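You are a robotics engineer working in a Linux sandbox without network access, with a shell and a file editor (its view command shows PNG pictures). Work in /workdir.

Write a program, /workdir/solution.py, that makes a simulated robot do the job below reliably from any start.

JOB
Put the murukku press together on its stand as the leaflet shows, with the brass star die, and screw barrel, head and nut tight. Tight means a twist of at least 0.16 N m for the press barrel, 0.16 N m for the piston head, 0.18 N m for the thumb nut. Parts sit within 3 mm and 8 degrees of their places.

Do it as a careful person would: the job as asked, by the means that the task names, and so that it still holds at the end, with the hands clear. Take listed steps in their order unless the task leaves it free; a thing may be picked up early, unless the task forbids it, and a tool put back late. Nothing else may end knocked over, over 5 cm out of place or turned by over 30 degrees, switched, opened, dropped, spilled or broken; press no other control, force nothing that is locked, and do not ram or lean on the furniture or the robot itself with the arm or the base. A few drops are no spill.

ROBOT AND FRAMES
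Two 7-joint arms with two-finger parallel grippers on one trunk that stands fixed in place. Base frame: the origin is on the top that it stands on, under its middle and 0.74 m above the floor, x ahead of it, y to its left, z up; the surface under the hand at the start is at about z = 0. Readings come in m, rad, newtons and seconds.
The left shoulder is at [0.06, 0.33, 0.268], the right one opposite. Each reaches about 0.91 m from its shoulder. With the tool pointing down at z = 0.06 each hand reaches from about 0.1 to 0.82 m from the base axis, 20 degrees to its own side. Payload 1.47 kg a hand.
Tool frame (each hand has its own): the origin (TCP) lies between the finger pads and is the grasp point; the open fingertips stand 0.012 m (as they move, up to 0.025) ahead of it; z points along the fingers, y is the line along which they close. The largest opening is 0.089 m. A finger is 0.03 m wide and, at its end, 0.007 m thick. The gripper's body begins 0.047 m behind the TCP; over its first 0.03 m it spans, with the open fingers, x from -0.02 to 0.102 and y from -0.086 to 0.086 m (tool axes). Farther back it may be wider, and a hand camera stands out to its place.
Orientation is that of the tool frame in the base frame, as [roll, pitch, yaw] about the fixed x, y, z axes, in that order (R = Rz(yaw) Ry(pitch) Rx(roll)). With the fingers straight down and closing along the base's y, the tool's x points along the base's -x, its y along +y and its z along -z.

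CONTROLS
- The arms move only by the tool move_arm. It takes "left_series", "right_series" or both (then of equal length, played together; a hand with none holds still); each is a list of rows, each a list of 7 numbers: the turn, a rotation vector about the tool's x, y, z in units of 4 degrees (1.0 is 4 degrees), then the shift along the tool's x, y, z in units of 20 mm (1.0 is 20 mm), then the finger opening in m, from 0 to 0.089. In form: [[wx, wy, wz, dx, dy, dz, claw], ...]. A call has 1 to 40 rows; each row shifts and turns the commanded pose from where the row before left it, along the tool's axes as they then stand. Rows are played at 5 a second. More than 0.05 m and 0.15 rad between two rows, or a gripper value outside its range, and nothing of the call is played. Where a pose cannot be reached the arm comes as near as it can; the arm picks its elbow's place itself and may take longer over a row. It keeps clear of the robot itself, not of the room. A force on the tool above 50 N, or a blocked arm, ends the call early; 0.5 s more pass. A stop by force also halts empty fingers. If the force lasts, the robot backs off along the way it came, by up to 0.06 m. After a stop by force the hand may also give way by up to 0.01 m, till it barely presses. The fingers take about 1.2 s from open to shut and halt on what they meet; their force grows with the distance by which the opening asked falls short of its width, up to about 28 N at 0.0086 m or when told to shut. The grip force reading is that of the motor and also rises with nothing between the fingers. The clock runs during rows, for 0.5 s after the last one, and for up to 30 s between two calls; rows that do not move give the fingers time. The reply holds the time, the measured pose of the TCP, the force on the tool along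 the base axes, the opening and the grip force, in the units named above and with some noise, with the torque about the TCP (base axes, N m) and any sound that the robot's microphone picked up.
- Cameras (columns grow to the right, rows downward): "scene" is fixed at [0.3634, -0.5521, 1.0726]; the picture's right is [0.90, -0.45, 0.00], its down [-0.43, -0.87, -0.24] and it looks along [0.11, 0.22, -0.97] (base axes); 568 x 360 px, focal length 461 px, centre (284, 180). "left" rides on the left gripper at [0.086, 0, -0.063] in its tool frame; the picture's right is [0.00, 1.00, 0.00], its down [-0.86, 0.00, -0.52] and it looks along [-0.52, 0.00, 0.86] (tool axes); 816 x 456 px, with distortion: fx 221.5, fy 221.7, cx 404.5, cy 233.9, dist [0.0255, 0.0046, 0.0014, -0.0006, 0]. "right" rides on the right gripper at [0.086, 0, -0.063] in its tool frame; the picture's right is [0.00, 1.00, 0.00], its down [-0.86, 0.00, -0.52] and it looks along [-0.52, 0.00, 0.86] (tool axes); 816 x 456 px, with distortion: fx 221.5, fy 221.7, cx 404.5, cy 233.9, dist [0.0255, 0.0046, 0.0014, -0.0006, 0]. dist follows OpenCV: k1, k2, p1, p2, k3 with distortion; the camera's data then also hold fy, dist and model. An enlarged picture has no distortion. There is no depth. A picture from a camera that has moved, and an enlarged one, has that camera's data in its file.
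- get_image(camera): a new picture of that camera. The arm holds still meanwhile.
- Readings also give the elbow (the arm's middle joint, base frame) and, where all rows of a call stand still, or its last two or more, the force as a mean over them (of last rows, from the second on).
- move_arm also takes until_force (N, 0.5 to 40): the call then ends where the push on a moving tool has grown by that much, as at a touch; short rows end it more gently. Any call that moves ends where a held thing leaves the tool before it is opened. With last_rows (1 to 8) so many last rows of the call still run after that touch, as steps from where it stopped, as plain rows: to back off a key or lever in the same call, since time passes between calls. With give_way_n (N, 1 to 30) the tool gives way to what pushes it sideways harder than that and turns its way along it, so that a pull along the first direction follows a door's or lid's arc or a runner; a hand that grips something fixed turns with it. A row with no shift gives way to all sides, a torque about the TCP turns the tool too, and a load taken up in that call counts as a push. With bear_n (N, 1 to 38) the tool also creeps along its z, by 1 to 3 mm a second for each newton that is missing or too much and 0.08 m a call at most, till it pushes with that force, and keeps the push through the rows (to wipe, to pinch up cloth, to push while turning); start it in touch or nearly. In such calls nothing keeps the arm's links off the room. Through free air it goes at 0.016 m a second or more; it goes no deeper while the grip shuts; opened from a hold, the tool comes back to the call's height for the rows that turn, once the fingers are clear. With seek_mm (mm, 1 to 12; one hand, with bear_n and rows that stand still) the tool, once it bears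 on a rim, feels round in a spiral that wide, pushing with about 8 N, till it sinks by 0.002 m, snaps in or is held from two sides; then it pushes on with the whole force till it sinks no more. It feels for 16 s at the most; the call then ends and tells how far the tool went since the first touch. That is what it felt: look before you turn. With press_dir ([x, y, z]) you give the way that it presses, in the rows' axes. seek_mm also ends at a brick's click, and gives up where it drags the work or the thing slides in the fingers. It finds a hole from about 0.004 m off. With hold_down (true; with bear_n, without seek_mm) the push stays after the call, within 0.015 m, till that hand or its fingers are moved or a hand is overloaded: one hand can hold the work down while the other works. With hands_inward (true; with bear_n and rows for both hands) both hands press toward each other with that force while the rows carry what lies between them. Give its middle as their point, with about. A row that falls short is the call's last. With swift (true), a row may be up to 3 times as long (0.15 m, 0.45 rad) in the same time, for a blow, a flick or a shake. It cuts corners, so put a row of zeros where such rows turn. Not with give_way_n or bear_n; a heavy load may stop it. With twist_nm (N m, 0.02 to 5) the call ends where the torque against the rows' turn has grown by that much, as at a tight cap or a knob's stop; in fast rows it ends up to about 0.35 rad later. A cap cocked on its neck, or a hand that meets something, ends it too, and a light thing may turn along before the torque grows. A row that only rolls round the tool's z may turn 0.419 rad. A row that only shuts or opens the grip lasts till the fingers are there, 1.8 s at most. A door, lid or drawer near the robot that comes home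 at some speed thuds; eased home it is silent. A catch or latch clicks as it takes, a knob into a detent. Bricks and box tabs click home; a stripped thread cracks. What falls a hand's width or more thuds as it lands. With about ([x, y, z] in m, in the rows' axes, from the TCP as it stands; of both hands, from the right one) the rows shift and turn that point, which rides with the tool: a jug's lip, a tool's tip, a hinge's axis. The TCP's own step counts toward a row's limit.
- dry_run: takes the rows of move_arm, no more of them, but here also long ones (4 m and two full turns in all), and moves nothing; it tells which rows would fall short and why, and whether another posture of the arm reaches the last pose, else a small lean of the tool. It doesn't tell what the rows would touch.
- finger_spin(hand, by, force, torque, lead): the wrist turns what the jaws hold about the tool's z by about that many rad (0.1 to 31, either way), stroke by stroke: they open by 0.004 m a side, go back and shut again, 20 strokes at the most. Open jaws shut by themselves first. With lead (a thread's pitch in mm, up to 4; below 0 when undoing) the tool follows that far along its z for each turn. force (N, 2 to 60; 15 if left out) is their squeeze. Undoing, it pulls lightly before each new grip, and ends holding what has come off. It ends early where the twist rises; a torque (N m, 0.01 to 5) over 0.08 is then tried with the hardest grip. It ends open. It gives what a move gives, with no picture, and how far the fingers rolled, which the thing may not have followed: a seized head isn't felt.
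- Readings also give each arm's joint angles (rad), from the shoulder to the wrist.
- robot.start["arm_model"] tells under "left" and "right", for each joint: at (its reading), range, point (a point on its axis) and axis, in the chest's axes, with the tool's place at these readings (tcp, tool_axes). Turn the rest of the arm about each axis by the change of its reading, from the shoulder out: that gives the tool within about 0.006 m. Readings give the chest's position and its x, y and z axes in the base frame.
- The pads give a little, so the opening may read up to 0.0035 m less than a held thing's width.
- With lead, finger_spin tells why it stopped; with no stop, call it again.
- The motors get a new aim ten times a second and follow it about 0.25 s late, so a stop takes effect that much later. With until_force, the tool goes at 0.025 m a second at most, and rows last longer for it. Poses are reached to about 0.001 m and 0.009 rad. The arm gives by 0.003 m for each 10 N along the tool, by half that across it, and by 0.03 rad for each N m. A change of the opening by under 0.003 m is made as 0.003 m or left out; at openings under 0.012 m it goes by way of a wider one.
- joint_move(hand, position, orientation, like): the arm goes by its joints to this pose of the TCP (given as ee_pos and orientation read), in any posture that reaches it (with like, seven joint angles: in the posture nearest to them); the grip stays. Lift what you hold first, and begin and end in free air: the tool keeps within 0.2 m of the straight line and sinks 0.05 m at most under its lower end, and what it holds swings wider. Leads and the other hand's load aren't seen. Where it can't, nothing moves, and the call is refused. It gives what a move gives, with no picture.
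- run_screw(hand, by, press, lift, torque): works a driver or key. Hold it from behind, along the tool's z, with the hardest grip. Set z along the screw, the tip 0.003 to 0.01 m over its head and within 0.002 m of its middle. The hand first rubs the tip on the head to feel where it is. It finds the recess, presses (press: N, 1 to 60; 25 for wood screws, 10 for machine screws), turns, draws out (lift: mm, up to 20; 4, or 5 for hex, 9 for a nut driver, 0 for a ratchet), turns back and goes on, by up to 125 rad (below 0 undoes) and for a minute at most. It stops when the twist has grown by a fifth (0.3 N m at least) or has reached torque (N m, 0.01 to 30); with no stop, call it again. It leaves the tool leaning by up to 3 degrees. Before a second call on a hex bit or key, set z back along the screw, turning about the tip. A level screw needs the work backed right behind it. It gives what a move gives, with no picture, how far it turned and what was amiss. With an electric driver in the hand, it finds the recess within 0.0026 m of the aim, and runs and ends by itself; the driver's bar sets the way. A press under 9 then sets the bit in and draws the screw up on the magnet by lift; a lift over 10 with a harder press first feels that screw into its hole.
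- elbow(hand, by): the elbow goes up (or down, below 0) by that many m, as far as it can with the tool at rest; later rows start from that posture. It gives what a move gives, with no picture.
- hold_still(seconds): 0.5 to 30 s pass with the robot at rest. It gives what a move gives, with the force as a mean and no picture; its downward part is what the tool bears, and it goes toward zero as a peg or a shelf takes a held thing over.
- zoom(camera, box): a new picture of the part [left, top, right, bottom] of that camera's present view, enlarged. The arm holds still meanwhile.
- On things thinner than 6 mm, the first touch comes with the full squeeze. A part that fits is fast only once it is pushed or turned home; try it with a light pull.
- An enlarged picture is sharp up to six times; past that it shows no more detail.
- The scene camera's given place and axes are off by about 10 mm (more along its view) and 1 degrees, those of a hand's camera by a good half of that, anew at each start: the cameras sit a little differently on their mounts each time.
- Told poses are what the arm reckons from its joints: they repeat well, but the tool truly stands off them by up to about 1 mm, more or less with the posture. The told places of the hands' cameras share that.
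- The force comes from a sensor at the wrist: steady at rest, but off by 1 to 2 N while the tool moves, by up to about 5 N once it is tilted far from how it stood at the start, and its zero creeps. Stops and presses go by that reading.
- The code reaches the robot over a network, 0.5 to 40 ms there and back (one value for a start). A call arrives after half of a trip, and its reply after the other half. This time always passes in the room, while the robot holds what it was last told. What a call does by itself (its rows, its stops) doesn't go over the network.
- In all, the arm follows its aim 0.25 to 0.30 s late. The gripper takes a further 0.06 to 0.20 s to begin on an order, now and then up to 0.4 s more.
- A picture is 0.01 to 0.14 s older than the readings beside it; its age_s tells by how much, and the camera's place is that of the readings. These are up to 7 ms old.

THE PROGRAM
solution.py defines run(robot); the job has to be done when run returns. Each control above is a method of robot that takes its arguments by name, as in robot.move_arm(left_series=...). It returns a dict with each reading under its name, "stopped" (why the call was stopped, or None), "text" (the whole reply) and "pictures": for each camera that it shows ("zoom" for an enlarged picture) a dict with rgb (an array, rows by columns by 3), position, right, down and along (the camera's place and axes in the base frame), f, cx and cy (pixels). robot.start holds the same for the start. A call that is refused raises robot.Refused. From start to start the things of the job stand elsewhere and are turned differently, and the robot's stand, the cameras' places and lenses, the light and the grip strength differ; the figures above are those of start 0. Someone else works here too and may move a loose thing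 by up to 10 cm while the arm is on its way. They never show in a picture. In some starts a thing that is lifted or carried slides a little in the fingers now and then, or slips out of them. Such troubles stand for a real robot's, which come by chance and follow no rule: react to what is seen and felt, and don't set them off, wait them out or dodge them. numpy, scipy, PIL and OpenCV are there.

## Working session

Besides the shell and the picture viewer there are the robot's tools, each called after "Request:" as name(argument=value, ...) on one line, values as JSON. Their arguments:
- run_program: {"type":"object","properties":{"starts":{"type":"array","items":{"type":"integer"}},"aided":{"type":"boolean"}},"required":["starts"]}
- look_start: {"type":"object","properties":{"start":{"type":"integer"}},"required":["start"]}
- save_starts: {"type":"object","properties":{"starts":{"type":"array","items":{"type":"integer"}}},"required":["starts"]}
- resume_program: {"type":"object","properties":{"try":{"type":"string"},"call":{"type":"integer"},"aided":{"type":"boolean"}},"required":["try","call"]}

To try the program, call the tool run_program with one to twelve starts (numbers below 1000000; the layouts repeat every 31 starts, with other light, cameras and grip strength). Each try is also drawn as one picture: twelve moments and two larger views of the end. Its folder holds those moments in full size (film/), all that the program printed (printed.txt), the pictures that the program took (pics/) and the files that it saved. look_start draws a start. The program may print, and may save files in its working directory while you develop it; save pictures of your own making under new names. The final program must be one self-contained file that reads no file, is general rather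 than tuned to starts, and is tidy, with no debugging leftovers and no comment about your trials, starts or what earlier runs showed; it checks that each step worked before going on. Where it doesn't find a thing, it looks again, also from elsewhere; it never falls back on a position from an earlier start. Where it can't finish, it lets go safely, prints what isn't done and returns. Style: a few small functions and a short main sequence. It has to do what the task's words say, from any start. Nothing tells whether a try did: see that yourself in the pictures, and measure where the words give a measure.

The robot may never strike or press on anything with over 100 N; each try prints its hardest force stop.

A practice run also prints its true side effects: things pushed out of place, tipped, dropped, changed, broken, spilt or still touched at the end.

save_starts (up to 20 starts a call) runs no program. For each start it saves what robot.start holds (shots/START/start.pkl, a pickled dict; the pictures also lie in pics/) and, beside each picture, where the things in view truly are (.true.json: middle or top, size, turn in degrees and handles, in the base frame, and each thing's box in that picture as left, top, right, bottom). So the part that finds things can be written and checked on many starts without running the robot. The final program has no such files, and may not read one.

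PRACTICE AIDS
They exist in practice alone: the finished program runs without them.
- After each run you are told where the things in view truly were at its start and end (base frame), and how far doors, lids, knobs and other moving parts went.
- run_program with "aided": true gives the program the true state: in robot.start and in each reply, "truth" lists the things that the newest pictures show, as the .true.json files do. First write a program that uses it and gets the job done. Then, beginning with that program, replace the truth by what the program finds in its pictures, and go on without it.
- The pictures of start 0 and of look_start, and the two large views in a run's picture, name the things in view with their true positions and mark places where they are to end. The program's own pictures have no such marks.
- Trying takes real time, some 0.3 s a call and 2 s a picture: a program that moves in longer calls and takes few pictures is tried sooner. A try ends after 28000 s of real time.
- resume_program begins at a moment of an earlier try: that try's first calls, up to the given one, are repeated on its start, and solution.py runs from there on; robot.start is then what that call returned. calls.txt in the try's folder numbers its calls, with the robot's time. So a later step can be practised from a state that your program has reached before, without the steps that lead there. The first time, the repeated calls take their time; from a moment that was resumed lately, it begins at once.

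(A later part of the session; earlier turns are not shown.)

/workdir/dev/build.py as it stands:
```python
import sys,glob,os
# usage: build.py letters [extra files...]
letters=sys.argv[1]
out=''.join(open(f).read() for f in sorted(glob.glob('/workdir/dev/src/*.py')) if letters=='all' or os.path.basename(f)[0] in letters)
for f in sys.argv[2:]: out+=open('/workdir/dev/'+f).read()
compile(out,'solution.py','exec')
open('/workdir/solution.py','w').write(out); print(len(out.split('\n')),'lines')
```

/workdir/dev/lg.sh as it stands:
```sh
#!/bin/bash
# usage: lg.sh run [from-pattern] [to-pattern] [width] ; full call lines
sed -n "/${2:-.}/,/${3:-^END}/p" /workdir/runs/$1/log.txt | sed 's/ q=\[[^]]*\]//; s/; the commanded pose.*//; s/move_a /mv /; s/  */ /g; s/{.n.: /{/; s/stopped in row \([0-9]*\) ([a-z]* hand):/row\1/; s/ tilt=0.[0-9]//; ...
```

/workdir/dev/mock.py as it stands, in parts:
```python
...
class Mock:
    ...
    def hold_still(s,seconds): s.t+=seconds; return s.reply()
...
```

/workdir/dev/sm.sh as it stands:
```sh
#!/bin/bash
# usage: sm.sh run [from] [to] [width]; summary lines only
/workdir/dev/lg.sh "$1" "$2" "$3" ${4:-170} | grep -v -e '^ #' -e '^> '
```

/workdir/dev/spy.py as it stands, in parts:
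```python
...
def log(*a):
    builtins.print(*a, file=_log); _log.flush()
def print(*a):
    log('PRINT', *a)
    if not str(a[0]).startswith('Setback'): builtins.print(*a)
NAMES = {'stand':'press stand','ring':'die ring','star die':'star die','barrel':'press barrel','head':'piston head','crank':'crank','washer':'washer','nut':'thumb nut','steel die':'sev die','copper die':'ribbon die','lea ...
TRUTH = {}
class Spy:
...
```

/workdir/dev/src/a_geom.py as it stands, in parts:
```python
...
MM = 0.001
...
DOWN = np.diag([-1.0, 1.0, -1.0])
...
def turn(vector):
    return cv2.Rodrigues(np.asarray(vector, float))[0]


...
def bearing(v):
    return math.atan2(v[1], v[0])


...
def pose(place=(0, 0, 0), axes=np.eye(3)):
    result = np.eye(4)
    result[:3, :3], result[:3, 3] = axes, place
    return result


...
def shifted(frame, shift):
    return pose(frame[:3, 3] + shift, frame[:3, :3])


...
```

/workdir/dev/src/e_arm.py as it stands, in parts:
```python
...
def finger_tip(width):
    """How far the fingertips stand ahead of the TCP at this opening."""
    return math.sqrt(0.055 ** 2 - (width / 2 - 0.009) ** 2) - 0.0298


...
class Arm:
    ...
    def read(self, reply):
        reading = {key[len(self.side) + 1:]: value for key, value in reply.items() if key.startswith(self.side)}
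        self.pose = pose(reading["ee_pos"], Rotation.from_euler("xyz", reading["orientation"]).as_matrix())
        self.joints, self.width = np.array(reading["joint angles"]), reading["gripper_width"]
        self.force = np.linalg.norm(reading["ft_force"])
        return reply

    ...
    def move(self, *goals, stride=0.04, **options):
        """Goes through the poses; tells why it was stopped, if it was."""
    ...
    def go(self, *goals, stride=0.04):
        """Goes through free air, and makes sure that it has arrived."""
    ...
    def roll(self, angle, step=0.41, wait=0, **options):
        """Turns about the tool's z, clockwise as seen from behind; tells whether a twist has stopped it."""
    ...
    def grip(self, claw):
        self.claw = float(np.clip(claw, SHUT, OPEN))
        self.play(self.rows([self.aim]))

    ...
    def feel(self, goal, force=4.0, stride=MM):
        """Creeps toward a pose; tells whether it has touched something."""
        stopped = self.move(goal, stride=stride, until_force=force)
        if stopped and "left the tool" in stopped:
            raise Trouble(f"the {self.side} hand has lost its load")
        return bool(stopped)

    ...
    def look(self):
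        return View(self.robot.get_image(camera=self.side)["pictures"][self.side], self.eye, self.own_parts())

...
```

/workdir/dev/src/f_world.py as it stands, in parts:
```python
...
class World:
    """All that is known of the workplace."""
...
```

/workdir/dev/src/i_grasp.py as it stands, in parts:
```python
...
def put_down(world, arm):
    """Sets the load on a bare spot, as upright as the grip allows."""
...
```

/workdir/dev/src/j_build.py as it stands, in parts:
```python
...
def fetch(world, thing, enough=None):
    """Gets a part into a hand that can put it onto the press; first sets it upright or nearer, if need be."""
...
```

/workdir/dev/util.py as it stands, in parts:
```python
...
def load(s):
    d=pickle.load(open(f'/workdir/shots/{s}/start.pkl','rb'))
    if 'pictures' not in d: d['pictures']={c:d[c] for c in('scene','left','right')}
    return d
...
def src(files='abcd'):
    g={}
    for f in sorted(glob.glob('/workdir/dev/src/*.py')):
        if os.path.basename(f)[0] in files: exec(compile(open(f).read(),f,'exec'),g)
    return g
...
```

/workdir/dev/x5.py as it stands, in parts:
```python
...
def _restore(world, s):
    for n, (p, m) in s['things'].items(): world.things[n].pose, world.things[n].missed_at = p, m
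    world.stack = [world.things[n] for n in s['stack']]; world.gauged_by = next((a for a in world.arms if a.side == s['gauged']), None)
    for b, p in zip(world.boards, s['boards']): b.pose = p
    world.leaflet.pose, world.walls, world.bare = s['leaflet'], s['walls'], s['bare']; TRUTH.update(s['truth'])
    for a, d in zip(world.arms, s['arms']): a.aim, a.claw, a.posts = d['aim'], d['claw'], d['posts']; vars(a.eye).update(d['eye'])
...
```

```bash
cd /workdir; dev/sm.sh 032_start8 "STEP -1" "END" 150 | grep -v -e 'fit fit_stack' -e '^< ' -e foot_h | cut -c1-140 | head -110
```

```text
==== STEP -1 call 40
 = choose_plan barrel left False
 = fit_mounting 1.00 [-0.0003 -0.0027 -0.0184 0.0099 -0.0025 -0.0092]
 = inspect barrel True [0.38 -0.1434 0.0355] tilt 103.2 true [0.379, -0.144, 0.034] tilt 101 yaw -60.0
 = choose_plan barrel right False
 = inspect barrel True [0.3787 -0.1444 0.0337] tilt 99.8 true [0.379, -0.144, 0.034] tilt 101 yaw -60.0
 = choose_plan barrel right False
 fit last_look barrel 0.81 [0.0013 0.0002 0. -0. -0. -0.0038]
 fit look_in_hand barrel 0.97 [0.0016 -0.0014 0.0005 -0.0354 -0.0195 0. ]
 = look_in_hand barrel None slid [0. 0. 0. 0. 0. 0.] [0.4592 -0.1814 0.0869] true [0.459, -0.179, 0.087] tilt 2 yaw 117.0
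==== STEP 0 ring in the stand call 88 real 356 cpu 65
 = choose_plan ring right True
 = gauge_stack [0.4302 -0.338 -0. ] stand [0.4302 -0.338 ] true [0.431, -0.338, 0.011] tilt 0 yaw -15.0 | true [0.431, -0.338, 0.011] tilt 0
 = inspect ring True [0.2009 0.0456 0.02 ] tilt 0.0 true [0.201, 0.046, 0.02] tilt 0 yaw 147.0
 = choose_plan ring right True
 fit last_look ring 0.97 [-0.0005 -0.0002 0. -0. 0. -0.015 ]
 fit check_press stand 1.00 [-0.0001 0.0003 -0. -0. -0. -0.0154]
 fit look_in_hand ring 0.86 [-0.0027 0.0009 -0.0011 0.0001 0.051 0. ]
 = look_in_hand ring None slid [0. 0. 0. 0. 0. 0.] [0.4303 -0.3373 0.0504] true [0.43, -0.337, 0.05] tilt 0 yaw 75.0
==== STEP 1 star die in the ring call 123 real 433 cpu 72
 = choose_plan star die right True
 = inspect star die True [0.1891 -0.1102 0.0222] tilt 0.0 true [0.19, -0.11, 0.022] tilt 0 yaw -52.0
 = choose_plan star die right True
 fit last_look star die 1.00 [-0.0001 0.0003 0. -0. 0. 0.0314]
 fit check_press stand 1.00 [0.0006 -0. -0. -0. -0. 0.0066]
 fit look_in_hand star die 0.87 [0.0007 0.001 0.0017 -0.0006 0.0053 -0. ]
 = look_in_hand star die None slid [0. 0. 0. 0. 0. 0.] [0.4313 -0.3376 0.0613] true [0.431, -0.337, 0.062] tilt 1 yaw -116.0
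 = feel_top 0.0228 expected 0.0224
==== STEP 2 barrel screwed in call 150 real 501 cpu 84
 = choose_plan barrel right True
 = inspect barrel True [0.4586 -0.179 0.0475] tilt 0.0 true [0.458, -0.178, 0.048] tilt 0 yaw 117.0
 = choose_plan barrel right True
 fit last_look barrel 0.79 [-0.0007 0.0003 0. 0. 0. 0.0656]
PRINT Setback: the right arm was stopped: row1 the held thing left the tool
 = identify barrel True [0.457 -0.1797 0.0475] tilt 0.0 true [0.457, -0.179, 0.048] tilt 0 yaw 117.0
 = choose_plan barrel right True
 = inspect barrel True [0.4578 -0.1797 0.0475] tilt 0.0 true [0.457, -0.179, 0.048] tilt 0 yaw 117.0
 = choose_plan barrel right True
 fit last_look barrel 0.80 [-0.0006 0.0005 -0. 0. 0. -0.1111]
 fit check_press stand 0.98 [0.0006 -0.0002 -0. -0. 0. -0.0582]
 fit look_in_hand barrel 0.67 [-0.0011 0.001 0.0016 -0.0016 -0.0076 0.0001]
 = look_in_hand barrel None slid [0. 0. 0. 0. 0. 0.] [0.4299 -0.3376 0.0997] true [0.429, -0.337, 0.101] tilt 0 yaw 101.0
==== STEP 3 head screwed on call 254 real 743 cpu 92
 = choose_plan head right False
 = inspect head True [0.6528 -0.4081 0.0396] tilt 84.8 true [0.653, -0.407, 0.04] tilt 84 yaw 29.0
 = choose_plan head right False
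 fit last_look head 0.83 [-0.0002 -0.0008 -0. -0. 0. -0.0181]
 fit look_in_hand head 0.95 [-0.0065 -0.001 -0.0005 -0.0182 0.0506 0.0002]
 = look_in_hand head None slid [0. 0. 0. 0. 0. 0.] [0.4295 -0.5115 0.1063] true [0.429, -0.511, 0.106] tilt 5 yaw 24.0
 = choose_plan head right True
 = inspect head True [0.4216 -0.5145 0.0655] tilt 0.0 true [0.423, -0.514, 0.065] tilt 0 yaw 26.0
 = choose_plan head right True
 fit last_look head 0.94 [0. 0.0015 -0. 0. 0. 0.0332]
 fit check_press stand 1.00 [0.0025 0.0001 -0. -0. 0. 0.0085]
 fit look_in_hand head 0.78 [-0.0004 0.0011 -0.0029 0.0008 -0.0139 0.0001]
 = look_in_hand head None slid [0. 0. 0. 0. 0. 0.] [0.4295 -0.3381 0.203 ] true [0.43, -0.338, 0.202] tilt 0 yaw 58.0
==== STEP 4 crank on the square call 373 real 1019 cpu 100
 = choose_plan crank right False
 = inspect crank True [0.8333 -0.5216 0.0327] tilt 11.1 true [0.834, -0.521, 0.031] tilt 11 yaw -36.0
 = choose_plan crank right False
 fit last_look crank 0.95 [-0.0013 0.0005 0. -0. 0. 0.0064]
PRINT Setback: the right arm was stopped: row17 the held thing left the tool
 = identify crank True [0.5335 -0.5121 0.023 ] tilt 0.0 true [0.535, -0.512, 0.023] tilt 0 yaw -51.0
 = choose_plan crank right True
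 = inspect crank True [0.5339 -0.5116 0.023 ] tilt 0.0 true [0.535, -0.512, 0.023] tilt 0 yaw -51.0
 = choose_plan crank right True
 fit last_look crank 0.93 [-0.0005 0.0006 0. -0. 0. 0.0144]
PRINT Setback: the right arm was stopped: row5 the held thing left the tool
 = identify crank True [0.4699 -0.5917 0.0136] tilt 84.6 true [0.471, -0.591, 0.01] tilt 88 yaw 5.0
 = choose_plan crank right False
 = inspect crank True [0.4694 -0.5911 0.0113] tilt 89.0 true [0.471, -0.591, 0.01] tilt 88 yaw 5.0
 = choose_plan crank right False
 fit last_look crank 0.85 [0.0015 -0.0018 -0. -0. -0. -0.0036]
 fit look_in_hand crank 0.79 [0.0001 -0.0008 0.0013 -0.022 0.0155 0.0051]
 = look_in_hand crank None slid [0. 0. 0. 0. 0. 0.] [0.4866 -0.5771 0.0629] true [0.488, -0.578, 0.064] tilt 1 yaw -29.0
 = choose_plan crank right True
 = inspect crank True [0.4869 -0.5771 0.023 ] tilt 0.0 true [0.488, -0.577, 0.023] tilt 0 yaw -29.0
 = choose_plan crank right True
 fit last_look crank 0.91 [-0.0003 0.0008 0. 0. 0. 0.0003]
 fit check_press stand 0.78 [0.0033 -0.0003 -0. -0. 0. -0.011 ]
 fit look_in_hand crank 0.85 [-0.0012 0.0011 0.0004 0.0038 0.0197 0.0017]
 = look_in_hand crank None slid [0. 0. 0. 0. 0. 0.] [0.46 -0.345 0.2082] true [0.461, -0.345, 0.21] tilt 0 yaw -15.0
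==== STEP 5 washer on the stud call 479 real 1199 cpu 124
 = choose_plan washer right True
 = inspect washer True [0.7044 -0.5598 0.0225] tilt 0.0 true [0.705, -0.559, 0.023] tilt 0 yaw -40.0
 = choose_plan washer right True
 fit last_look washer 1.00 [-0.0002 0.0003 0. -0. -0. -0.0059]
PRINT Setback: the right hand cannot get over the press.
 = look_in_hand washer None slid [0. 0. 0. 0. 0. 0.] [0.439 -0.5224 0.0407] true [0.44, -0.522, 0.041] tilt 1 yaw -30.0
 = choose_plan washer right True
 = inspect washer True [0.4402 -0.5215 0.0015] tilt 0.0 true [0.441, -0.522, 0.002] tilt 0 yaw -28.0
 = choose_plan washer right True
 fit last_look washer 1.00 [-0.0006 0.0007 -0. -0. -0. 0.0018]
PRINT Setback: the right arm was stopped: row3 the held thing left the tool
 = identify washer True [0.4434 -0.5179 0.0015] tilt 0.0 true [0.443, -0.517, 0.002] tilt 0 yaw -22.0
 = choose_plan washer right True
 = inspect washer True [0.4427 -0.5176 0.0015] tilt 0.0 true [0.443, -0.517, 0.002] tilt 0 yaw -22.0
 = choose_plan washer right True
 fit last_look washer 1.00 [-0.0004 0.0013 -0. -0. -0. -0.0187]
PRINT Setback: the right arm was stopped: row3 the held thing left the tool
 = identify washer True [0.4431 -0.5173 0.0015] tilt 0.0 true [0.443, -0.517, 0.002] tilt 0 yaw -26.0
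 = choose_plan washer right True
 = inspect washer True [0.4427 -0.5172 0.0015] tilt 0.0 true [0.443, -0.517, 0.002] tilt 0 yaw -26.0
 = choose_plan washer right True
 fit last_look washer 1.00 [-0.0005 0.0013 -0. -0. -0. -0.0089]
PRINT Setback: the right arm was stopped: row3 the held thing left the tool
 = identify washer True [0.4402 -0.5242 0.0015] tilt 0.0 true [0.44, -0.523, 0.002] tilt 0 yaw -32.0
 = choose_plan washer right True
 = inspect washer True [0.4398 -0.5243 0.0015] tilt 0.0 true [0.44, -0.523, 0.002] tilt 0 yaw -32.0
 = choose_plan washer right True
```

```bash
cd /workdir; dev/sm.sh 032_start13 "STEP -1" "STEP 3" 150 | grep -v -e 'fit fit_stack' -e '^< ' -e foot_h | cut -c1-140 | head -70; grep STEP runs/032_start13/log.txt
```

```text
==== STEP -1 call 64
 = choose_plan barrel left False
 = inspect barrel True [0.3885 0.2111 0.0337] tilt 100.3 true [0.39, 0.211, 0.033] tilt 100 yaw -77.0
 = choose_plan barrel left False
 fit last_look barrel 0.91 [-0.0002 -0.0005 0. 0. -0. 0.0033]
 fit look_in_hand barrel 0.82 [-0.0003 0.0002 0.0006 0.0045 -0.0044 0.0021]
 = look_in_hand barrel None slid [0. 0. 0. 0. 0. 0.] [0.3519 0.0542 0.0649] true [0.352, 0.055, 0.064] tilt 90 yaw -44.0
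 = choose_plan barrel left False
 = inspect barrel True [0.3527 0.0544 0.0259] tilt 87.9 true [0.354, 0.055, 0.025] tilt 90 yaw -46.0
 = choose_plan barrel left False
 fit last_look barrel 1.00 [0.0012 0.0012 -0. -0. 0. 0.0069]
 fit look_in_hand barrel 0.79 [0.0016 0.0015 0.0029 -0.0461 0.081 0.0016]
 = look_in_hand barrel None slid [0. 0. 0. 0. 0. 0.] [0.3594 0.0439 0.0641] true [0.36, 0.044, 0.063] tilt 92 yaw -62.0
 = choose_plan barrel left False
 = inspect barrel True [0.3547 0.0449 0.0264] tilt 89.6 true [0.355, 0.045, 0.025] tilt 90 yaw -58.0
 = choose_plan barrel left False
 fit last_look barrel 1.00 [0.0004 0.0002 -0. -0. 0. 0.0002]
 fit look_in_hand barrel 0.72 [0.0007 0.0021 0.002 -0.0874 0.0873 0.0019]
 = look_in_hand barrel None slid [0. 0. 0. 0. 0. 0.] [0.3525 0.0535 0.064 ] true [0.353, 0.054, 0.06] tilt 94 yaw -46.0
 = choose_plan barrel left False
 = inspect barrel True [0.3527 0.0513 0.0257] tilt 88.6 true [0.354, 0.051, 0.025] tilt 90 yaw -45.0
 = choose_plan barrel left False
 fit last_look barrel 1.00 [0.0007 0.0008 -0. -0. 0. 0.002 ]
 fit look_in_hand barrel 0.79 [0.0013 0.0011 0.0029 -0.0448 0.0781 0.0009]
 = look_in_hand barrel None slid [0. 0. 0. 0. 0. 0.] [0.3598 0.044 0.0646] true [0.36, 0.044, 0.064] tilt 92 yaw -61.0
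 = choose_plan barrel left False
 = inspect barrel True [0.3568 0.0439 0.0257] tilt 88.9 true [0.357, 0.044, 0.025] tilt 90 yaw -59.0
 = choose_plan barrel left False
 fit last_look barrel 1.00 [0.0005 0.0004 -0. -0. 0. 0.0044]
 fit look_in_hand barrel 0.74 [0.0008 0.0016 0.0023 -0.0557 0.0562 0.0022]
 = look_in_hand barrel None slid [0. 0. 0. 0. 0. 0.] [0.3529 0.0537 0.0638] true [0.353, 0.054, 0.063] tilt 91 yaw -46.0
 = choose_plan barrel left False
 = inspect barrel True [0.3509 0.0531 0.0259] tilt 89.1 true [0.352, 0.053, 0.025] tilt 90 yaw -45.0
 = choose_plan barrel left False
 fit last_look barrel 1.00 [0.0006 0.0001 -0. -0. 0. 0.0056]
 fit look_in_hand barrel 0.65 [-0.0004 0.0024 0.0007 -0.1678 0.0451 0.001 ]
 = look_in_hand barrel None slid [0.0006 0.0021 0.0007 -0.1678 0.0451 0.001 ] [0.3313 0.0673 0.0569] true [0.331, 0.066, 0.058] tilt 99 yaw 
 = choose_plan barrel left False
 = inspect barrel True [0.3304 0.0586 0.0322] tilt 81.3 true [0.331, 0.059, 0.031] tilt 81 yaw -7.0
 = choose_plan barrel left False
 fit last_look barrel 0.97 [0.0003 0.0008 -0. -0. 0. 0.0007]
 fit look_in_hand barrel 0.85 [-0.0008 0.0004 0.0014 0.0098 -0.0028 -0. ]
 = look_in_hand barrel None slid [0. 0. 0. 0. 0. 0.] [0.3186 0.0198 0.0865] true [0.319, 0.019, 0.087] tilt 1 yaw 8.0
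PRINT Setback: the barrel is out of reach.
==== STEP 0 ring in the stand call 209 real 804 cpu 184
 = choose_plan ring left True
 = gauge_stack [0.2012 -0.0447 -0. ] stand [0.2012 -0.0447] true [0.202, -0.045, 0.011] tilt 0 yaw -75.0 | true [0.202, -0.045, 0.011] tilt 
 = inspect ring True [0.2817 0.2246 0.02 ] tilt 0.0 true [0.283, 0.224, 0.02] tilt 0 yaw -179.0
 = choose_plan ring left True
 fit last_look ring 0.98 [-0.0007 0.0004 0. 0. 0. -0.0479]
 fit check_press stand 1.00 [-0. 0.0005 -0. -0. 0. 0.0218]
 fit look_in_hand ring 0.85 [-0.0005 0.0013 -0.0004 0.0402 -0.0114 -0. ]
 = look_in_hand ring None slid [0. 0. 0. 0. 0. 0.] [0.2012 -0.0446 0.0501] true [0.201, -0.045, 0.05] tilt 0 yaw 106.0
==== STEP 1 star die in the ring call 240 real 861 cpu 189
 = choose_plan star die right True
 = gauge_stack [0.2002 -0.0443 0. ] stand [0.2021 -0.0445] true [0.202, -0.045, 0.011] tilt 0 yaw -75.0 | true [0.201, -0.045, 0.025] tilt 0
 = inspect star die True [0.2155 0.2203 0.0222] tilt 0.0 true [0.215, 0.22, 0.022] tilt 0 yaw -90.0
 = choose_plan star die right True
 fit last_look star die 1.00 [-0.0009 -0.0007 0. -0. 0. -0.0033]
 fit check_press stand 1.00 [-0.0002 -0. -0. 0. -0. 0.0208]
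 fit look_in_hand star die 0.84 [-0.0008 -0. 0.0013 -0.0105 0.0178 -0. ]
 = look_in_hand star die None slid [0. 0. 0. 0. 0. 0.] [0.1997 -0.044 0.0604] true [0.199, -0.044, 0.061] tilt 0 yaw -139.0
 = feel_top 0.0225 expected 0.0224
==== STEP 2 barrel screwed in call 277 real 927 cpu 199
 = choose_plan barrel right True
 = inspect barrel True [0.3191 0.0201 0.0475] tilt 0.0 true [0.319, 0.019, 0.048] tilt 0 yaw 8.0
 = choose_plan barrel right True
 fit last_look barrel 0.80 [-0.0009 -0.0012 0. 0. -0. 0.0011]
PRINT Setback: the fingers have missed the barrel.
 = choose_plan barrel right True
==== STEP -1 call 64
==== STEP 0 ring in the stand call 209 real 804 cpu 184
==== STEP 1 star die in the ring call 240 real 861 cpu 189
==== STEP 2 barrel screwed in call 277 real 927 cpu 199
==== STEP 3 head screwed on call 372 real 1118 cpu 207
==== STEP 4 crank on the square call 1030 real 1756 cpu 279
==== STEP 5 washer on the stud call 1082 real 1850 cpu 299
==== STEP 6 nut screwed on call 1124 real 1920 cpu 311
```

```bash
cd /workdir; dev/sm.sh 032_start8 "STEP 5" "END" 150 | grep -v -e 'fit fit_stack' -e '^< ' -e foot_h -e choose_plan -e identify| cut -c1-140 | sed -n 18,70p; dev/lg.sh 032_start8 "STEP 5" "END" 260 | sed -n '/> pick/,/TROUBLE in recover\|> put_down/p' | head -24
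```

```text
 = look_in_hand washer None slid [0. 0. 0. 0. 0. 0.] [0.4301 -0.338 0.1871] true [0.431, -0.337, 0.187] tilt 0 yaw -22.0
==== STEP 6 nut screwed on call 620 real 1428 cpu 160
 = inspect nut True [0.6432 -0.4864 0.019 ] tilt 0.0 true [0.644, -0.486, 0.019] tilt 0 yaw 131.0
 fit last_look nut 1.00 [-0.0001 0.0005 0. 0. 0. -0.0019]
 fit check_press stand 0.00 [0.0008 -0.0006 -0. -0. -0. 0.0023]
PRINT Setback: the stand has been moved.
 fit look_in_hand nut 1.00 [-0.0005 0.001 0.0001 0.0014 0.0067 -0. ]
 = look_in_hand nut None slid [0. 0. 0. 0. 0. 0.] [0.3292 -0.4711 0.047 ] true [0.33, -0.471, 0.048] tilt 1 yaw 143.0
 = gauge_stack [0.431 -0.3374 0. ] stand [0.4319 -0.339 ] true [0.433, -0.338, 0.011] tilt 0 yaw -17.0 | true [0.432, -0.338, 0.157] tilt 7 
 = inspect nut True [0.3301 -0.4711 0.007 ] tilt 0.0 true [0.33, -0.471, 0.007] tilt 0 yaw 143.0
 fit last_look nut 1.00 [-0.0001 0.0007 0. 0. 0. -0.0238]
 fit check_press stand 0.00 [0. 0. 0. 0. 0. 0.]
PRINT Setback: the stand has been moved.
 fit look_in_hand nut 1.00 [-0.0011 0.0011 0.0008 -0.0003 0.001 -0. ]
 = look_in_hand nut None slid [0. 0. 0. 0. 0. 0.] [0.3288 -0.4728 0.0467] true [0.329, -0.473, 0.048] tilt 0 yaw 175.0
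 = gauge_stack [0.431 -0.3375 0. ] stand [0.4313 -0.3393] true [0.433, -0.338, 0.011] tilt 0 yaw -17.0 | true [0.432, -0.338, 0.157] tilt 7 
 = inspect nut True [0.3293 -0.4719 0.007 ] tilt 0.0 true [0.33, -0.472, 0.007] tilt 0 yaw 175.0
 fit last_look nut 0.98 [0.0001 0.0005 -0. -0. 0. 0.0086]
 fit check_press stand 0.00 [0. 0. 0. 0. 0. 0.]
PRINT Setback: the stand has been moved.
 fit look_in_hand nut 0.95 [-0.0019 0.0008 0.0007 -0.0002 0.0045 -0. ]
 = look_in_hand nut None slid [0. 0. 0. 0. 0. 0.] [0.3892 -0.5018 0.0461] true [0.389, -0.502, 0.047] tilt 0 yaw -158.0
 = gauge_stack [0.4308 -0.337 0. ] stand [0.4319 -0.339 ] true [0.433, -0.338, 0.011] tilt 0 yaw -17.0 | true [0.432, -0.338, 0.157] tilt 7 
 = inspect nut True [0.3886 -0.5008 0.007 ] tilt 0.0 true [0.389, -0.501, 0.007] tilt 0 yaw -158.0
 fit last_look nut 1.00 [0.0003 0.0007 0. 0. 0. 0.0023]
 fit check_press stand 0.00 [0. 0. 0. 0. 0. 0.]
PRINT Setback: the stand has been moved.
 fit look_in_hand nut 1.00 [-0.0019 0.001 0.0006 -0.0002 0.0033 -0. ]
 = look_in_hand nut None slid [0. 0. 0. 0. 0. 0.] [0.3288 -0.4723 0.0468] true [0.328, -0.472, 0.048] tilt 1 yaw -126.0
 = gauge_stack [0.4309 -0.3375 0. ] stand [0.4316 -0.3392] true [0.433, -0.338, 0.011] tilt 0 yaw -17.0 | true [0.432, -0.338, 0.157] tilt 7
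 = inspect nut True [0.3293 -0.4719 0.007 ] tilt 0.0 true [0.329, -0.472, 0.007] tilt 0 yaw -126.0
 fit last_look nut 1.00 [-0.0003 0.0007 -0. -0. 0. -0.0081]
 fit check_press stand 0.00 [0. 0. 0. 0. 0. 0.]
PRINT Setback: the stand has been moved.
 fit look_in_hand nut 1.00 [-0.001 0.0011 0.0003 -0.0004 0.0009 0. ]
 = look_in_hand nut None slid [0. 0. 0. 0. 0. 0.] [0.389 -0.5018 0.0477] true [0.39, -0.502, 0.049] tilt 0 yaw -92.0
 = gauge_stack [0.431 -0.3375 0. ] stand [0.4318 -0.3392] true [0.433, -0.338, 0.011] tilt 0 yaw -17.0 | true [0.432, -0.338, 0.157] tilt 7 
 = inspect nut True [0.3896 -0.5011 0.007 ] tilt 0.0 true [0.39, -0.501, 0.007] tilt 0 yaw -92.0
 fit last_look nut 1.00 [-0.0001 0.0007 0. -0. 0. 0.0044]
 fit check_press stand 0.00 [0. 0. 0. 0. 0. 0.]
PRINT Setback: the stand has been moved.
 fit look_in_hand nut 1.00 [-0.0009 0.0009 0.0006 -0.0001 0.005 -0. ]
 = look_in_hand nut None slid [0. 0. 0. 0. 0. 0.] [0.329 -0.472 0.0465] true [0.33, -0.472, 0.048] tilt 1 yaw -67.0
 = gauge_stack [0.431 -0.3374 0. ] stand [0.4315 -0.3393] true [0.433, -0.338, 0.011] tilt 0 yaw -17.0 | true [0.432, -0.338, 0.157] tilt 7 
 = inspect nut True [0.3302 -0.4724 0.007 ] tilt 0.0 true [0.331, -0.473, 0.007] tilt 0 yaw -68.0
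 fit last_look nut 1.00 [0. 0.0007 -0. -0. 0. 0.0087]
 fit check_press stand 0.00 [0. 0. 0. 0. 0. 0.]
PRINT Setback: the stand has been moved.
 fit look_in_hand nut 0.97 [-0.0016 0.0008 0.0001 -0.0002 0.0022 -0. ]
 = look_in_hand nut None slid [0. 0. 0. 0. 0. 0.] [0.3892 -0.5014 0.047 ] true [0.389, -0.501, 0.048] tilt 1 yaw -38.0
 = gauge_stack [0.4314 -0.3375 0. ] stand [0.4318 -0.339 ] true [0.433, -0.338, 0.011] tilt 0 yaw -17.0 | true [0.432, -0.338, 0.157] tilt 7
 = inspect nut True [0.3893 -0.5011 0.007 ] tilt 0.0 true [0.39, -0.501, 0.007] tilt 0 yaw -38.0
 fit last_look nut 1.00 [-0. 0.0006 -0. -0. 0. -0.0068]
> pick washer right
 #487 mv r {20} t=981 p=[0.7041 -0.5603 0.1131] yaw=155 f=[-0.5 -0.9 -0.2] tq=[0.12 -0.06 0.01] w=0.0355 g=0 
> last_look washer right
 fit last_look washer 1.00 [-0.0002 0.0003 0. -0. -0. -0.0059]
 #489 mv r {1} t=983 p=[0.704 -0.5607 0.0836] yaw=155 f=[-0.5 -0.8 -0.1] tq=[0.1 -0.06 0.01] w=0.0355 g=0 
 #490 mv r {14, until_force: 6} t=987 p=[0.7044 -0.5604 0.0423] yaw=155 f=[-0.4 -1. -0.3] tq=[0.13 -0.05 0.01] w=0.0355 g=0 
 #491 mv r {1} t=988 p=[0.7043 -0.5605 0.0433] yaw=155 f=[-0.3 -0.8 0.3] tq=[0.1 -0.05 0.01] w=0.0219 g=27 
 #492 mv r {4} t=990 p=[0.7037 -0.5601 0.0826] yaw=155 f=[-0.7 -0.7 -0.6] tq=[0.1 -0.09 0.01] w=0.0219 g=28 
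 #493 dry right right hand would fall short: row 1 (row 1: the arm is stretched; short by 0.019 m and 0.0 rad; another posture of the arm reaches the last pose)
 #494 dry right right hand would fall short: row 1 (row 1: the arm is stretched; short by 0.017 m and 0.0 rad; another posture of the arm reaches the last pose)
 #495 dry right right hand would fall short: row 1 (row 1: the arm is stretched; short by 0.021 m and 0.0 rad; another posture of the arm reaches the last pose)
 #496 dry right right hand would fall short: row 1 (row 1: the arm is stretched; short by 0.069 m and 0.0 rad; another posture of the arm reaches the last pose)
 #497 dry right right hand would fall short: row 1, 2 (row 1: the arm is stretched; short by 0.068 m and 0.0 rad; another posture of the arm reaches the last pose)
 #498 dry right right hand would fall short: row 1 (row 1: the arm is stretched; short by 0.071 m and 0.0 rad; another posture of the arm reaches the last pose)
 #499 dry right right hand would fall short: row 1, 2 (row 1: the arm is stretched; short by 0.13 m and 0.0 rad; another posture of the arm reaches the last pose)
 #500 dry right right hand would fall short: row 1 (row 1: the arm is stretched; short by 0.019 m and 0.0 rad; another posture of the arm reaches the last pose)
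 #501 dry right right hand would fall short: row 1 (row 1: the arm is stretched; short by 0.017 m and 0.0 rad; another posture of the arm reaches the last pose)
 #502 dry right right hand would fall short: row 1 (row 1: the arm is stretched; short by 0.021 m and 0.0 rad; another posture of the arm reaches the last pose)
 #503 dry right right hand would fall short: row 1 (row 1: the arm is stretched; short by 0.069 m and 0.0 rad; another posture of the arm reaches the last pose)
 #504 dry right right hand would fall short: row 1, 2 (row 1: the arm is stretched; short by 0.068 m and 0.0 rad; another posture of the arm reaches the last pose)
 #505 dry right right hand would fall short: row 1 (row 1: the arm is stretched; short by 0.071 m and 0.0 rad; another posture of the arm reaches the last pose)
 #506 dry right right hand would fall short: row 1, 2 (row 1: the arm is stretched; short by 0.13 m and 0.0 rad; another posture of the arm reaches the last pose)
 #507 dry right right hand would fall short: row 1 (row 1: the arm is stretched; short by 0.019 m and 0.0 rad; another posture of the arm reaches the last pose)
 #508 dry right right hand would fall short: row 1 (row 1: the arm is stretched; short by 0.017 m and 0.0 rad; another posture of the arm reaches the last pose)
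```

```bash
cd /workdir; dev/sm.sh 032_start13 "STEP 3" "STEP 4" 150 | grep -v -e 'fit fit_stack' -e '^< ' -e choose_plan | cut -c1-140 | awk '/foot_height/{printf "%s ",$3; next}{print}' | head -70
```

```text
==== STEP 3 head screwed on call 372 real 1118 cpu 207
 = inspect head True [0.3529 -0.1273 0.0276] tilt 84.3 true [0.354, -0.128, 0.028] tilt 84 yaw -150.0
 fit last_look head 0.82 [-0.0001 0.0006 0. -0. -0. -0.004 ]
 fit look_in_hand head 0.76 [-0.0059 0.0001 0.0008 -0.0024 0.0884 0.0002]
 = look_in_hand head None slid [0. 0. 0. 0. 0. 0.] [0.069 -0.1505 0.1054] true [0.069, -0.15, 0.105] tilt 2 yaw -77.0
 = gauge_stack [0.1988 -0.0439 0. ] stand [0.2005 -0.0431] true [0.202, -0.043, 0.011] tilt 0 yaw -76.0 | true [0.201, -0.044, 0.07] tilt 0 
 = inspect head False [0.0687 -0.1496 0.0661] tilt 0.3 true [0.066, -0.15, 0.065] tilt 0 yaw -77.0
 = inspect head False [0.0687 -0.1496 0.0661] tilt 0.3 true [0.066, -0.15, 0.065] tilt 0 yaw -77.0
 = inspect head True [0.0662 -0.1492 0.0655] tilt 0.0 true [0.066, -0.15, 0.065] tilt 0 yaw -77.0
 fit last_look head 0.96 [0.0002 -0.0018 -0. 0. -0. -0.0393]
 fit look_in_hand head 0.98 [0.0015 -0.0015 -0.0006 0.022 0.013 -0. ]
 = look_in_hand head None slid [0. 0. 0. 0. 0. 0.] [-0.0317 -0.1608 0.1057] true [-0.031, -0.161, 0.106] tilt 1 yaw -49.0
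 = inspect head False [-0.0323 -0.1595 0.065 ] tilt 0.4 true [-0.031, -0.159, 0.065] tilt 0 yaw -49.0
 = inspect head False [-0.0323 -0.1595 0.065 ] tilt 0.4 true [-0.031, -0.159, 0.065] tilt 0 yaw -49.0
 = inspect head True [-0.0315 -0.1587 0.0655] tilt 0.0 true [-0.031, -0.159, 0.065] tilt 0 yaw -49.0
 fit last_look head 0.96 [0.0011 -0.0015 -0. 0. -0. 0.0008]
 fit look_in_hand head 0.98 [0.0019 -0.0018 -0.001 0.021 0.0114 -0.0002]
 = look_in_hand head None slid [0. 0. 0. 0. 0. 0.] [-0.032 -0.1601 0.1059] true [-0.031, -0.161, 0.106] tilt 0 yaw -56.0
 = inspect head True [-0.0327 -0.1593 0.0655] tilt 0.0 true [-0.032, -0.16, 0.065] tilt 0 yaw -56.0
 fit last_look head 0.94 [-0.0012 0.0004 -0. 0. 0. 0.0048]
 fit check_press stand 1.00 [0.0001 0.0001 -0. 0. 0. 0.0034]
 fit look_in_hand head 0.83 [-0.0011 0.0009 0.0002 -0.0139 -0.0035 -0.0001]
 = look_in_hand head None slid [0. 0. 0. 0. 0. 0.] [0.1984 -0.0438 0.2027] true [0.199, -0.044, 0.204] tilt 0 yaw -92.0
0.1172 0.1160 0.0405 ==== STEP 4 crank on the square call 1030 real 1756 cpu 279
```

```bash
cd /workdir; for r in 032_start8 032_start11; do dev/lg.sh $r "STEP 1" "END" 170 | grep -A2 "until_force: 2}" | grep -v '^--' | sed 's/tq=\[[^]]*\]//'; echo; done | head -70
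```

```text
 #539 mv r {21, until_force: 2} t=1037 p=[0.4394 -0.5226 0.0255] yaw=156 f=[-0.5 -1.1 0.2]  w=0.0304 g=0 row11 FORCE
 #540 mv r {1} t=1038 p=[0.4395 -0.5226 0.0259] yaw=156 f=[-0.5 -1. 1.1]  w=0.0207 g=28 
 #541 mv r {4} t=1039 p=[0.4391 -0.522 0.0467] yaw=155 f=[-0.7 -0.9 -0.5]  w=0.0000 g=20 row3 the held thing left the tool
 #562 mv r {21, until_force: 2} t=1075 p=[0.4425 -0.5171 0.0254] yaw=154 f=[-0.4 -0.8 0.7]  w=0.0304 g=0 row13 FORCE
 #563 mv r {1} t=1076 p=[0.4426 -0.517 0.0257] yaw=154 f=[-0.1 -0.3 1. ]  w=0.0207 g=28 
 #564 mv r {4} t=1077 p=[0.4422 -0.5177 0.045 ] yaw=154 f=[-0.5 -0.8 -0.6]  w=0.0000 g=21 row3 the held thing left the tool
 #585 mv r {21, until_force: 2} t=1113 p=[0.4423 -0.5165 0.0252] yaw=149 f=[-0.3 -0.8 0.2]  w=0.0299 g=0 row13 FORCE
 #586 mv r {1} t=1115 p=[0.4424 -0.5165 0.0255] yaw=149 f=[0.1 -0.5 0.8]  w=0.0207 g=27 
 #587 mv r {4} t=1116 p=[0.4421 -0.517 0.0448] yaw=149 f=[-0.2 -0.7 -0.3]  w=0.0000 g=22 row3 the held thing left the tool
 #608 mv r {20, until_force: 2} t=1152 p=[0.4399 -0.5238 0.0254] yaw=156 f=[-0.1 -0.7 -0.1]  w=0.0299 g=0 row13 FORCE
 #609 mv r {1} t=1153 p=[0.44 -0.5238 0.0257] yaw=156 f=[0.1 -0.5 0.6]  w=0.0216 g=28 
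 #610 mv r {4} t=1154 p=[0.4394 -0.5245 0.0651] yaw=155 f=[0. -1. -0.5]  w=0.0216 g=28 

 #571 mv l {20, until_force: 2} t=954 p=[0.4295 0.5226 0.0218] yaw=-152 f=[0.1 -0.2 0. ]  w=0.0569 g=0 row14 FORCE
 #572 mv l {1} t=956 p=[0.4301 0.5232 0.0235] yaw=-152 f=[-1.1 -0.5 2.9]  w=0.0488 g=26 
 #573 mv l {5} t=957 p=[0.4297 0.5221 0.0376] yaw=-152 f=[-0.1 -0.1 -0.5]  w=0.0248 g=1 row3 the held thing left the tool
 #594 mv l {21, until_force: 2} t=994 p=[0.433 0.5202 0.0219] yaw=-146 f=[0. 0. 0.1]  w=0.0569 g=0 row15 FORCE
 #595 mv l {1} t=997 p=[0.4356 0.5206 0.0272] yaw=-146 f=[-0.5 -0.5 10.4]  w=0.0019 g=2 
 #596 mv l {1} t=999 p=[0.4356 0.5201 0.0267] yaw=-146 f=[-0.1 -0.3 -0.5]  w=0.0569 g=0 
 #611 mv l {20, until_force: 2} t=1028 p=[0.4284 0.5286 0.0217] yaw=-158 f=[0. -0.2 -0.5]  w=0.0569 g=0 row17 FORCE
 #612 mv l {1} t=1030 p=[0.4286 0.5282 0.0233] yaw=-158 f=[1.4 0.2 1.8]  w=0.0480 g=27 
 #613 mv l {5} t=1031 p=[0.4286 0.5287 0.045 ] yaw=-158 f=[-0.1 0. -0.6]  w=0.0216 g=1 row3 the held thing left the tool
 #634 mv l {21, until_force: 2} t=1067 p=[0.4248 0.5315 0.0219] yaw=-149 f=[-0.1 0. -0.7]  w=0.0569 g=0 row14 FORCE
 #635 mv l {1} t=1069 p=[0.425 0.5319 0.0237] yaw=-149 f=[0.4 -0.2 1.5]  w=0.0492 g=26 
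 #636 mv l {5} t=1070 p=[0.4237 0.5321 0.0374] yaw=-149 f=[-0.5 -0.3 -1. ]  w=0.0281 g=1 row3 the held thing left the tool
 #657 mv l {21, until_force: 2} t=1106 p=[0.4255 0.5305 0.0218] yaw=-156 f=[-0.3 -0.1 -0.4]  w=0.0569 g=0 row17 FORCE
 #658 mv l {1} t=1108 p=[0.4256 0.5308 0.0235] yaw=-156 f=[1.4 0.2 1.7]  w=0.0480 g=28 
 #659 mv l {5} t=1109 p=[0.4247 0.5316 0.0275] yaw=-155 f=[-0.8 1.5 4.3]  w=0.0288 g=3 stops so far: 1, the hardest at 50 N | row2 the force on the tool 
 #681 mv l {20, until_force: 2} t=1146 p=[0.4197 0.5453 0.0218] yaw=-147 f=[-0.2 0.1 -0.6]  w=0.0564 g=0 stops so far: 1, the hardest at 50 N | row16 F
 #682 mv l {1} t=1148 p=[0.42 0.5451 0.0236] yaw=-147 f=[0.1 -0.2 3.3]  w=0.0488 g=28 stops so far: 1, the hardest at 50 N
 #683 mv l {5} t=1149 p=[0.419 0.5448 0.0374] yaw=-147 f=[-0.2 0.2 -1. ]  w=0.0184 g=1 stops so far: 1, the hardest at 50 N | row3 the held thing le
 #712 mv l {21, until_force: 2} t=1198 p=[0.4185 0.5478 0.0218] yaw=-155 f=[-0.4 0. -0.6]  w=0.0569 g=0 stops so far: 1, the hardest at 50 N | row15 F
 #713 mv l {1} t=1200 p=[0.4216 0.5488 0.0274] yaw=-155 f=[-0.9 0.1 10. ]  w=0.0084 g=3 stops so far: 1, the hardest at 50 N
 #714 mv l {1} t=1202 p=[0.4219 0.5487 0.0274] yaw=-155 f=[-0.2 -0.1 -0.9]  w=0.0571 g=0 stops so far: 1, the hardest at 50 N
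 #730 mv l {21, until_force: 2} t=1229 p=[0.4181 0.5538 0.0218] yaw=-146 f=[-0.4 -0.1 -0.9]  w=0.0569 g=0 stops so far: 1, the hardest at 50 N | row15
 #731 mv l {1} t=1231 p=[0.4185 0.5539 0.0233] yaw=-146 f=[-1.2 -0.5 1.6]  w=0.0484 g=27 stops so far: 1, the hardest at 50 N
 #732 mv l {5} t=1232 p=[0.4176 0.5534 0.0437] yaw=-146 f=[-0.5 0. -0.9]  w=0.0336 g=2 stops so far: 1, the hardest at 50 N | row3 the held thing left 
 #753 mv l {21, until_force: 2} t=1267 p=[0.4144 0.5578 0.0218] yaw=-140 f=[-0.7 -0.1 -0.4]  w=0.0569 g=0 stops so far: 1, the hardest at 50 N | row16
 #754 mv l {1} t=1268 p=[0.4165 0.5585 0.0276] yaw=-140 f=[-0.3 0. -1.1]  w=0.0000 g=22 stops so far: 1, the hardest at 50 N | row1 the held thing le
 #755 mv l {1} t=1270 p=[0.4165 0.5588 0.0278] yaw=-140 f=[-0.5 0.1 -1. ]  w=0.0564 g=0 stops so far: 1, the hardest at 50 N
 #771 mv l {21, until_force: 2} t=1299 p=[0.4189 0.5541 0.0219] yaw=-141 f=[-0.6 -0.3 -0.9]  w=0.0564 g=0 stops so far: 1, the hardest at 50 N | row13 
 #772 mv l {1} t=1300 p=[0.4201 0.556 0.0271] yaw=-141 f=[-3.1 -0.3 14.3]  w=0.0352 g=4 stops so far: 1, the hardest at 50 N
 #773 mv l {1} t=1303 p=[0.4201 0.5561 0.0266] yaw=-141 f=[-0.6 -0.2 -1.1]  w=0.0564 g=0 stops so far: 1, the hardest at 50 N
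```

```bash
cd /workdir; dev/lg.sh 032_start13 "STEP -1" "STEP 0" 200 | grep -v "fit \|^> cal\|^> last\|^> look" | sed 's/f=\[[^]]*\] tq=\[[^]]*\]//' | head -48; grep -c dry runs/032_start13/log.txt; grep dry runs/032_start13/log.txt | sed 's/.*(row [0-9]*: //; s/; short by.*//; s/;.*//' | sort | uniq -c | sort -rn | head
```

```text
==== STEP -1 call 64
 = choose_plan barrel left False
> inspect barrel left
 #66 mv l {14} t=153 p=[0.3891 0.2114 0.1406] yaw=105  w=0.0887 g=0 
 #69 mv l {23} t=159 p=[0.3892 0.2109 0.1402] yaw=-120  w=0.0887 g=0 
 = inspect barrel True [0.3885 0.2111 0.0337] tilt 100.3 true [0.39, 0.211, 0.033] tilt 100 yaw -77.0
 = choose_plan barrel left False
> pick barrel left
 #72 mv l {11} t=170 p=[0.3884 0.2105 0.118 ] tilt=20.3 yaw=-163  w=0.0641 g=0 
 #74 mv l {1} t=170 p=[0.3782 0.2078 0.0905] tilt=20.3 yaw=-163  w=0.0641 g=0 
 #75 mv l {14, until_force: 6} t=174 p=[0.3651 0.2031 0.0515] tilt=20.3 yaw=-163  w=0.0641 g=0 
 #76 mv l {1} t=176 p=[0.3651 0.2033 0.0515] tilt=20.3 yaw=-163  w=0.0497 g=28 
 #77 mv l {4} t=177 p=[0.3641 0.2028 0.0925] tilt=20.4 yaw=-163  w=0.0497 g=26 
> put_down left
 #79 mv l {12} t=182 p=[0.3325 0.0319 0.0782] tilt=10.0 yaw=-135  w=0.0497 g=27 
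 #80 mv l {1} t=183 p=[0.3321 0.0341 0.0783] tilt=9.6 yaw=-135  w=0.0497 g=27 
 = look_in_hand barrel None slid [0. 0. 0. 0. 0. 0.] [0.3519 0.0542 0.0649] true [0.352, 0.055, 0.064] tilt 90 yaw -44.0
 #82 mv l {1} t=184 p=[0.332 0.034 0.0735] tilt=9.6 yaw=-135  w=0.0497 g=27 
 #83 mv l {32, until_force: 3} t=190 p=[0.3329 0.0351 0.0402] tilt=9.6 yaw=-135  w=0.0497 g=28 row25 FORCE
 #84 mv l {1} t=191 p=[0.3329 0.035 0.0402] tilt=9.6 yaw=-135  w=0.0641 g=0 
 #85 mv l {5} t=192 p=[0.3416 0.0438 0.1089] tilt=10.0 yaw=-135  w=0.0641 g=0 
 = choose_plan barrel left False
> inspect barrel left
 #87 mv l {5} t=204 p=[0.3531 0.0558 0.1396] yaw=-149  w=0.0887 g=0 
 #88 mv l {1} t=205 p=[0.3533 0.0559 0.1396] yaw=-150  w=0.0887 g=0 
 #91 mv l {23} t=211 p=[0.3526 0.0554 0.14 ] yaw=75  w=0.0887 g=0 
 = inspect barrel True [0.3527 0.0544 0.0259] tilt 87.9 true [0.354, 0.055, 0.025] tilt 90 yaw -46.0
 = choose_plan barrel left False
> pick barrel left
 #94 mv l {10} t=232 p=[0.3606 0.0595 0.0996] tilt=28.1 yaw=44  w=0.0641 g=0 
 #96 mv l {1} t=233 p=[0.3492 0.0501 0.0727] tilt=28.1 yaw=44  w=0.0641 g=0 
 #97 mv l {14, until_force: 6} t=236 p=[0.3352 0.0382 0.0364] tilt=28.1 yaw=44  w=0.0641 g=0 
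 #98 mv l {1} t=238 p=[0.3353 0.0379 0.0366] tilt=28.1 yaw=44  w=0.0497 g=27 
 #99 mv l {4} t=240 p=[0.3352 0.0377 0.0761] tilt=28.2 yaw=44  w=0.0497 g=27 
> put_down left
 #101 mv l {4} t=242 p=[0.339 0.0322 0.0761] tilt=30.1 yaw=30  w=0.0497 g=28 
 = look_in_hand barrel None slid [0. 0. 0. 0. 0. 0.] [0.3594 0.0439 0.0641] true [0.36, 0.044, 0.063] tilt 92 yaw -62.0
 #103 mv l {1} t=243 p=[0.3389 0.0324 0.0711] tilt=30.1 yaw=30  w=0.0497 g=27 
 #104 mv l {32, until_force: 3} t=247 p=[0.3379 0.0316 0.0479] tilt=30.1 yaw=30  w=0.0497 g=28 row18 FORCE
 #105 mv l {1} t=248 p=[0.338 0.0316 0.048 ] tilt=30.0 yaw=30  w=0.0641 g=0 
 #106 mv l {5} t=250 p=[0.3689 0.0494 0.1084] tilt=30.0 yaw=30  w=0.0641 g=0 
 = choose_plan barrel left False
> inspect barrel left
 #108 mv l {9} t=261 p=[0.3583 0.0432 0.1407] yaw=-0  w=0.0887 g=0 
 #111 mv l {23} t=267 p=[0.3588 0.0436 0.1398] yaw=120  w=0.0887 g=0 
 = inspect barrel True [0.3547 0.0449 0.0264] tilt 89.6 true [0.355, 0.045, 0.025] tilt 90 yaw -58.0
 = choose_plan barrel left False
> pick barrel left
489
    489 the arm would meet the other arm
```

```bash
cd /workdir; grep STEP runs/032_start0/log.txt; cat > dev/x6.py <<'E'

def resume_world(robot, d, first):
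    robot.n, s = _pickle.load(open(d + '/ck.pkl', 'rb'))[first]
    robot.start = _pickle.load(open(d + '/start.pkl', 'rb')); _pickle.dump(robot.start, open('start.pkl', 'wb'))
    world = World(robot); r = robot.hold_still(seconds=0.5)
    for a in world.arms: a.read(r)
    _restore(world, s)
    return world

def graze(world, arm, thing, pitch, short, push, yaw, off=0.0):
    width = thing.waists[0][2]
    arm.look(); t = TRUTH[NAMES[thing.name]]; c = np.array(t['centre']) * (1, 1, 0)
    if t['tilt'] > 3 and t['tilt'] < 177: builtins.print('tilted', t); return
    axes = turn(yaw * Z) @ turn(math.radians(pitch) * Y) @ DOWN
    side = 0 if pitch == 0 else math.copysign(0.015 - off, -axes[2, 0])
    tool = pose(c - axes @ (side, 0, finger_tip(width)), axes)
    arm.claw = width + 0.007
    arm.go(shifted(arm.aim, 0.02 * Z), shifted(tool, 0.04 * Z)); arm.go(shifted(tool, 0.012 * Z)); arm.go(shifted(tool, 0.008 * Z))
    arm.feel(shifted(tool, -0.006 * Z), 2, 0.5 * MM)
    z0 = arm.pose[2, 3] - tool[2, 3]
    if push: arm.move(shifted(arm.aim, -push * Z))
    arm.grip(max(0, width - short)); arm.roll(0, wait=3)
    r = arm.robot.hold_still(seconds=0.5); arm.read(r); w0, g0, f0 = arm.width, r[arm.side + '_gripper_force'], r[arm.side + '_ft_force'][2]
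    z1 = arm.pose[2, 3] - tool[2, 3]
    s = arm.move(shifted(arm.aim, 0.012 * Z), stride=MM) or arm.move(shifted(arm.aim, 0.03 * Z), stride=0.01) or arm.move(shifted(arm.aim, 0.05 * X), arm.aim, stride=0.03)
    arm.look(); t = TRUTH[NAMES[thing.name]]
    builtins.print('%s pitch %d short %.1f push %.1f off %.0f: z0 %.1f z1 %.1f w %.1f g %.0f f %.1f -> w %.1f z %.3f tilt %s %s' % (thing.name, pitch, short * 1e3, push * 1e3, off * 1e3, z0 * 1e3, z1 * 1e3, w0 * 1e3, g0, f0, arm.width * 1e3, t['centre'][2], t['tilt'], 'STOP' if s else ''))
    if t['centre'][2] > 0.015:
        arm.go(shifted(tool, 0.004 * Z), stride=0.01)
    arm.grip(width + 0.012); arm.go(shifted(arm.aim, 0.05 * Z))

def run(robot):
    global T0
    T0 = _time.time(); robot = Spy(robot)
    try:
        world = resume_world(robot, '/workdir/runs/032_start0', 1)
        die = world.things['star die']; arm = fetch(world, die); put_down(world, arm)
        yaw = bearing(arm.aim[:3, 0]) + math.pi
        for pitch, short, push, off in VARIANTS:
            try: graze(world, arm, die, pitch, short * MM, push * MM, yaw, off * MM)
            except Trouble as e: builtins.print(e); arm.aim = arm.pose; arm.grip(0.06)
    except Exception:
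        log(_tb.format_exc()); builtins.print(_tb.format_exc()[-600:])
VARIANTS = [(0, 1.5, 0, 0), (0, 3, 0, 0), (0, 1.5, 1.5, 0), (0, 3, 1.5, 0), (0, 9, 0, 0),
            (15, 1.5, 0, 0), (15, 9, 0, 0), (30, 1.5, 0, 0), (30, 9, 0, 0), (45, 1.5, 0, 0), (45, 9, 0, 0), (-15, 1.5, 0, 0), (-30, 3, 0, 0)]
E
python dev/build.py all spy.py x5.py x6.py; python -c "
import numpy as np,sys
sys.path.insert(0,'dev')
from util import *
g=src('ab'); print((g['turn'](np.radians(45)*g['Y'])@g['DOWN']))"
```

```text
==== STEP -1 call 38
==== STEP 0 ring in the stand call 82 real 349 cpu 67
==== STEP 1 star die in the ring call 114 real 413 cpu 73
==== STEP 2 barrel screwed in call 142 real 490 cpu 86
==== STEP 3 head screwed on call 225 real 743 cpu 103
==== STEP 4 crank on the square call 765 real 1713 cpu 139
==== STEP 5 washer on the stud call 815 real 1809 cpu 157
==== STEP 6 nut screwed on call 844 real 1858 cpu 164
2012 lines
[[-0.7071  0.     -0.7071]
 [ 0.      1.      0.    ]
 [ 0.7071  0.     -0.7071]]
```

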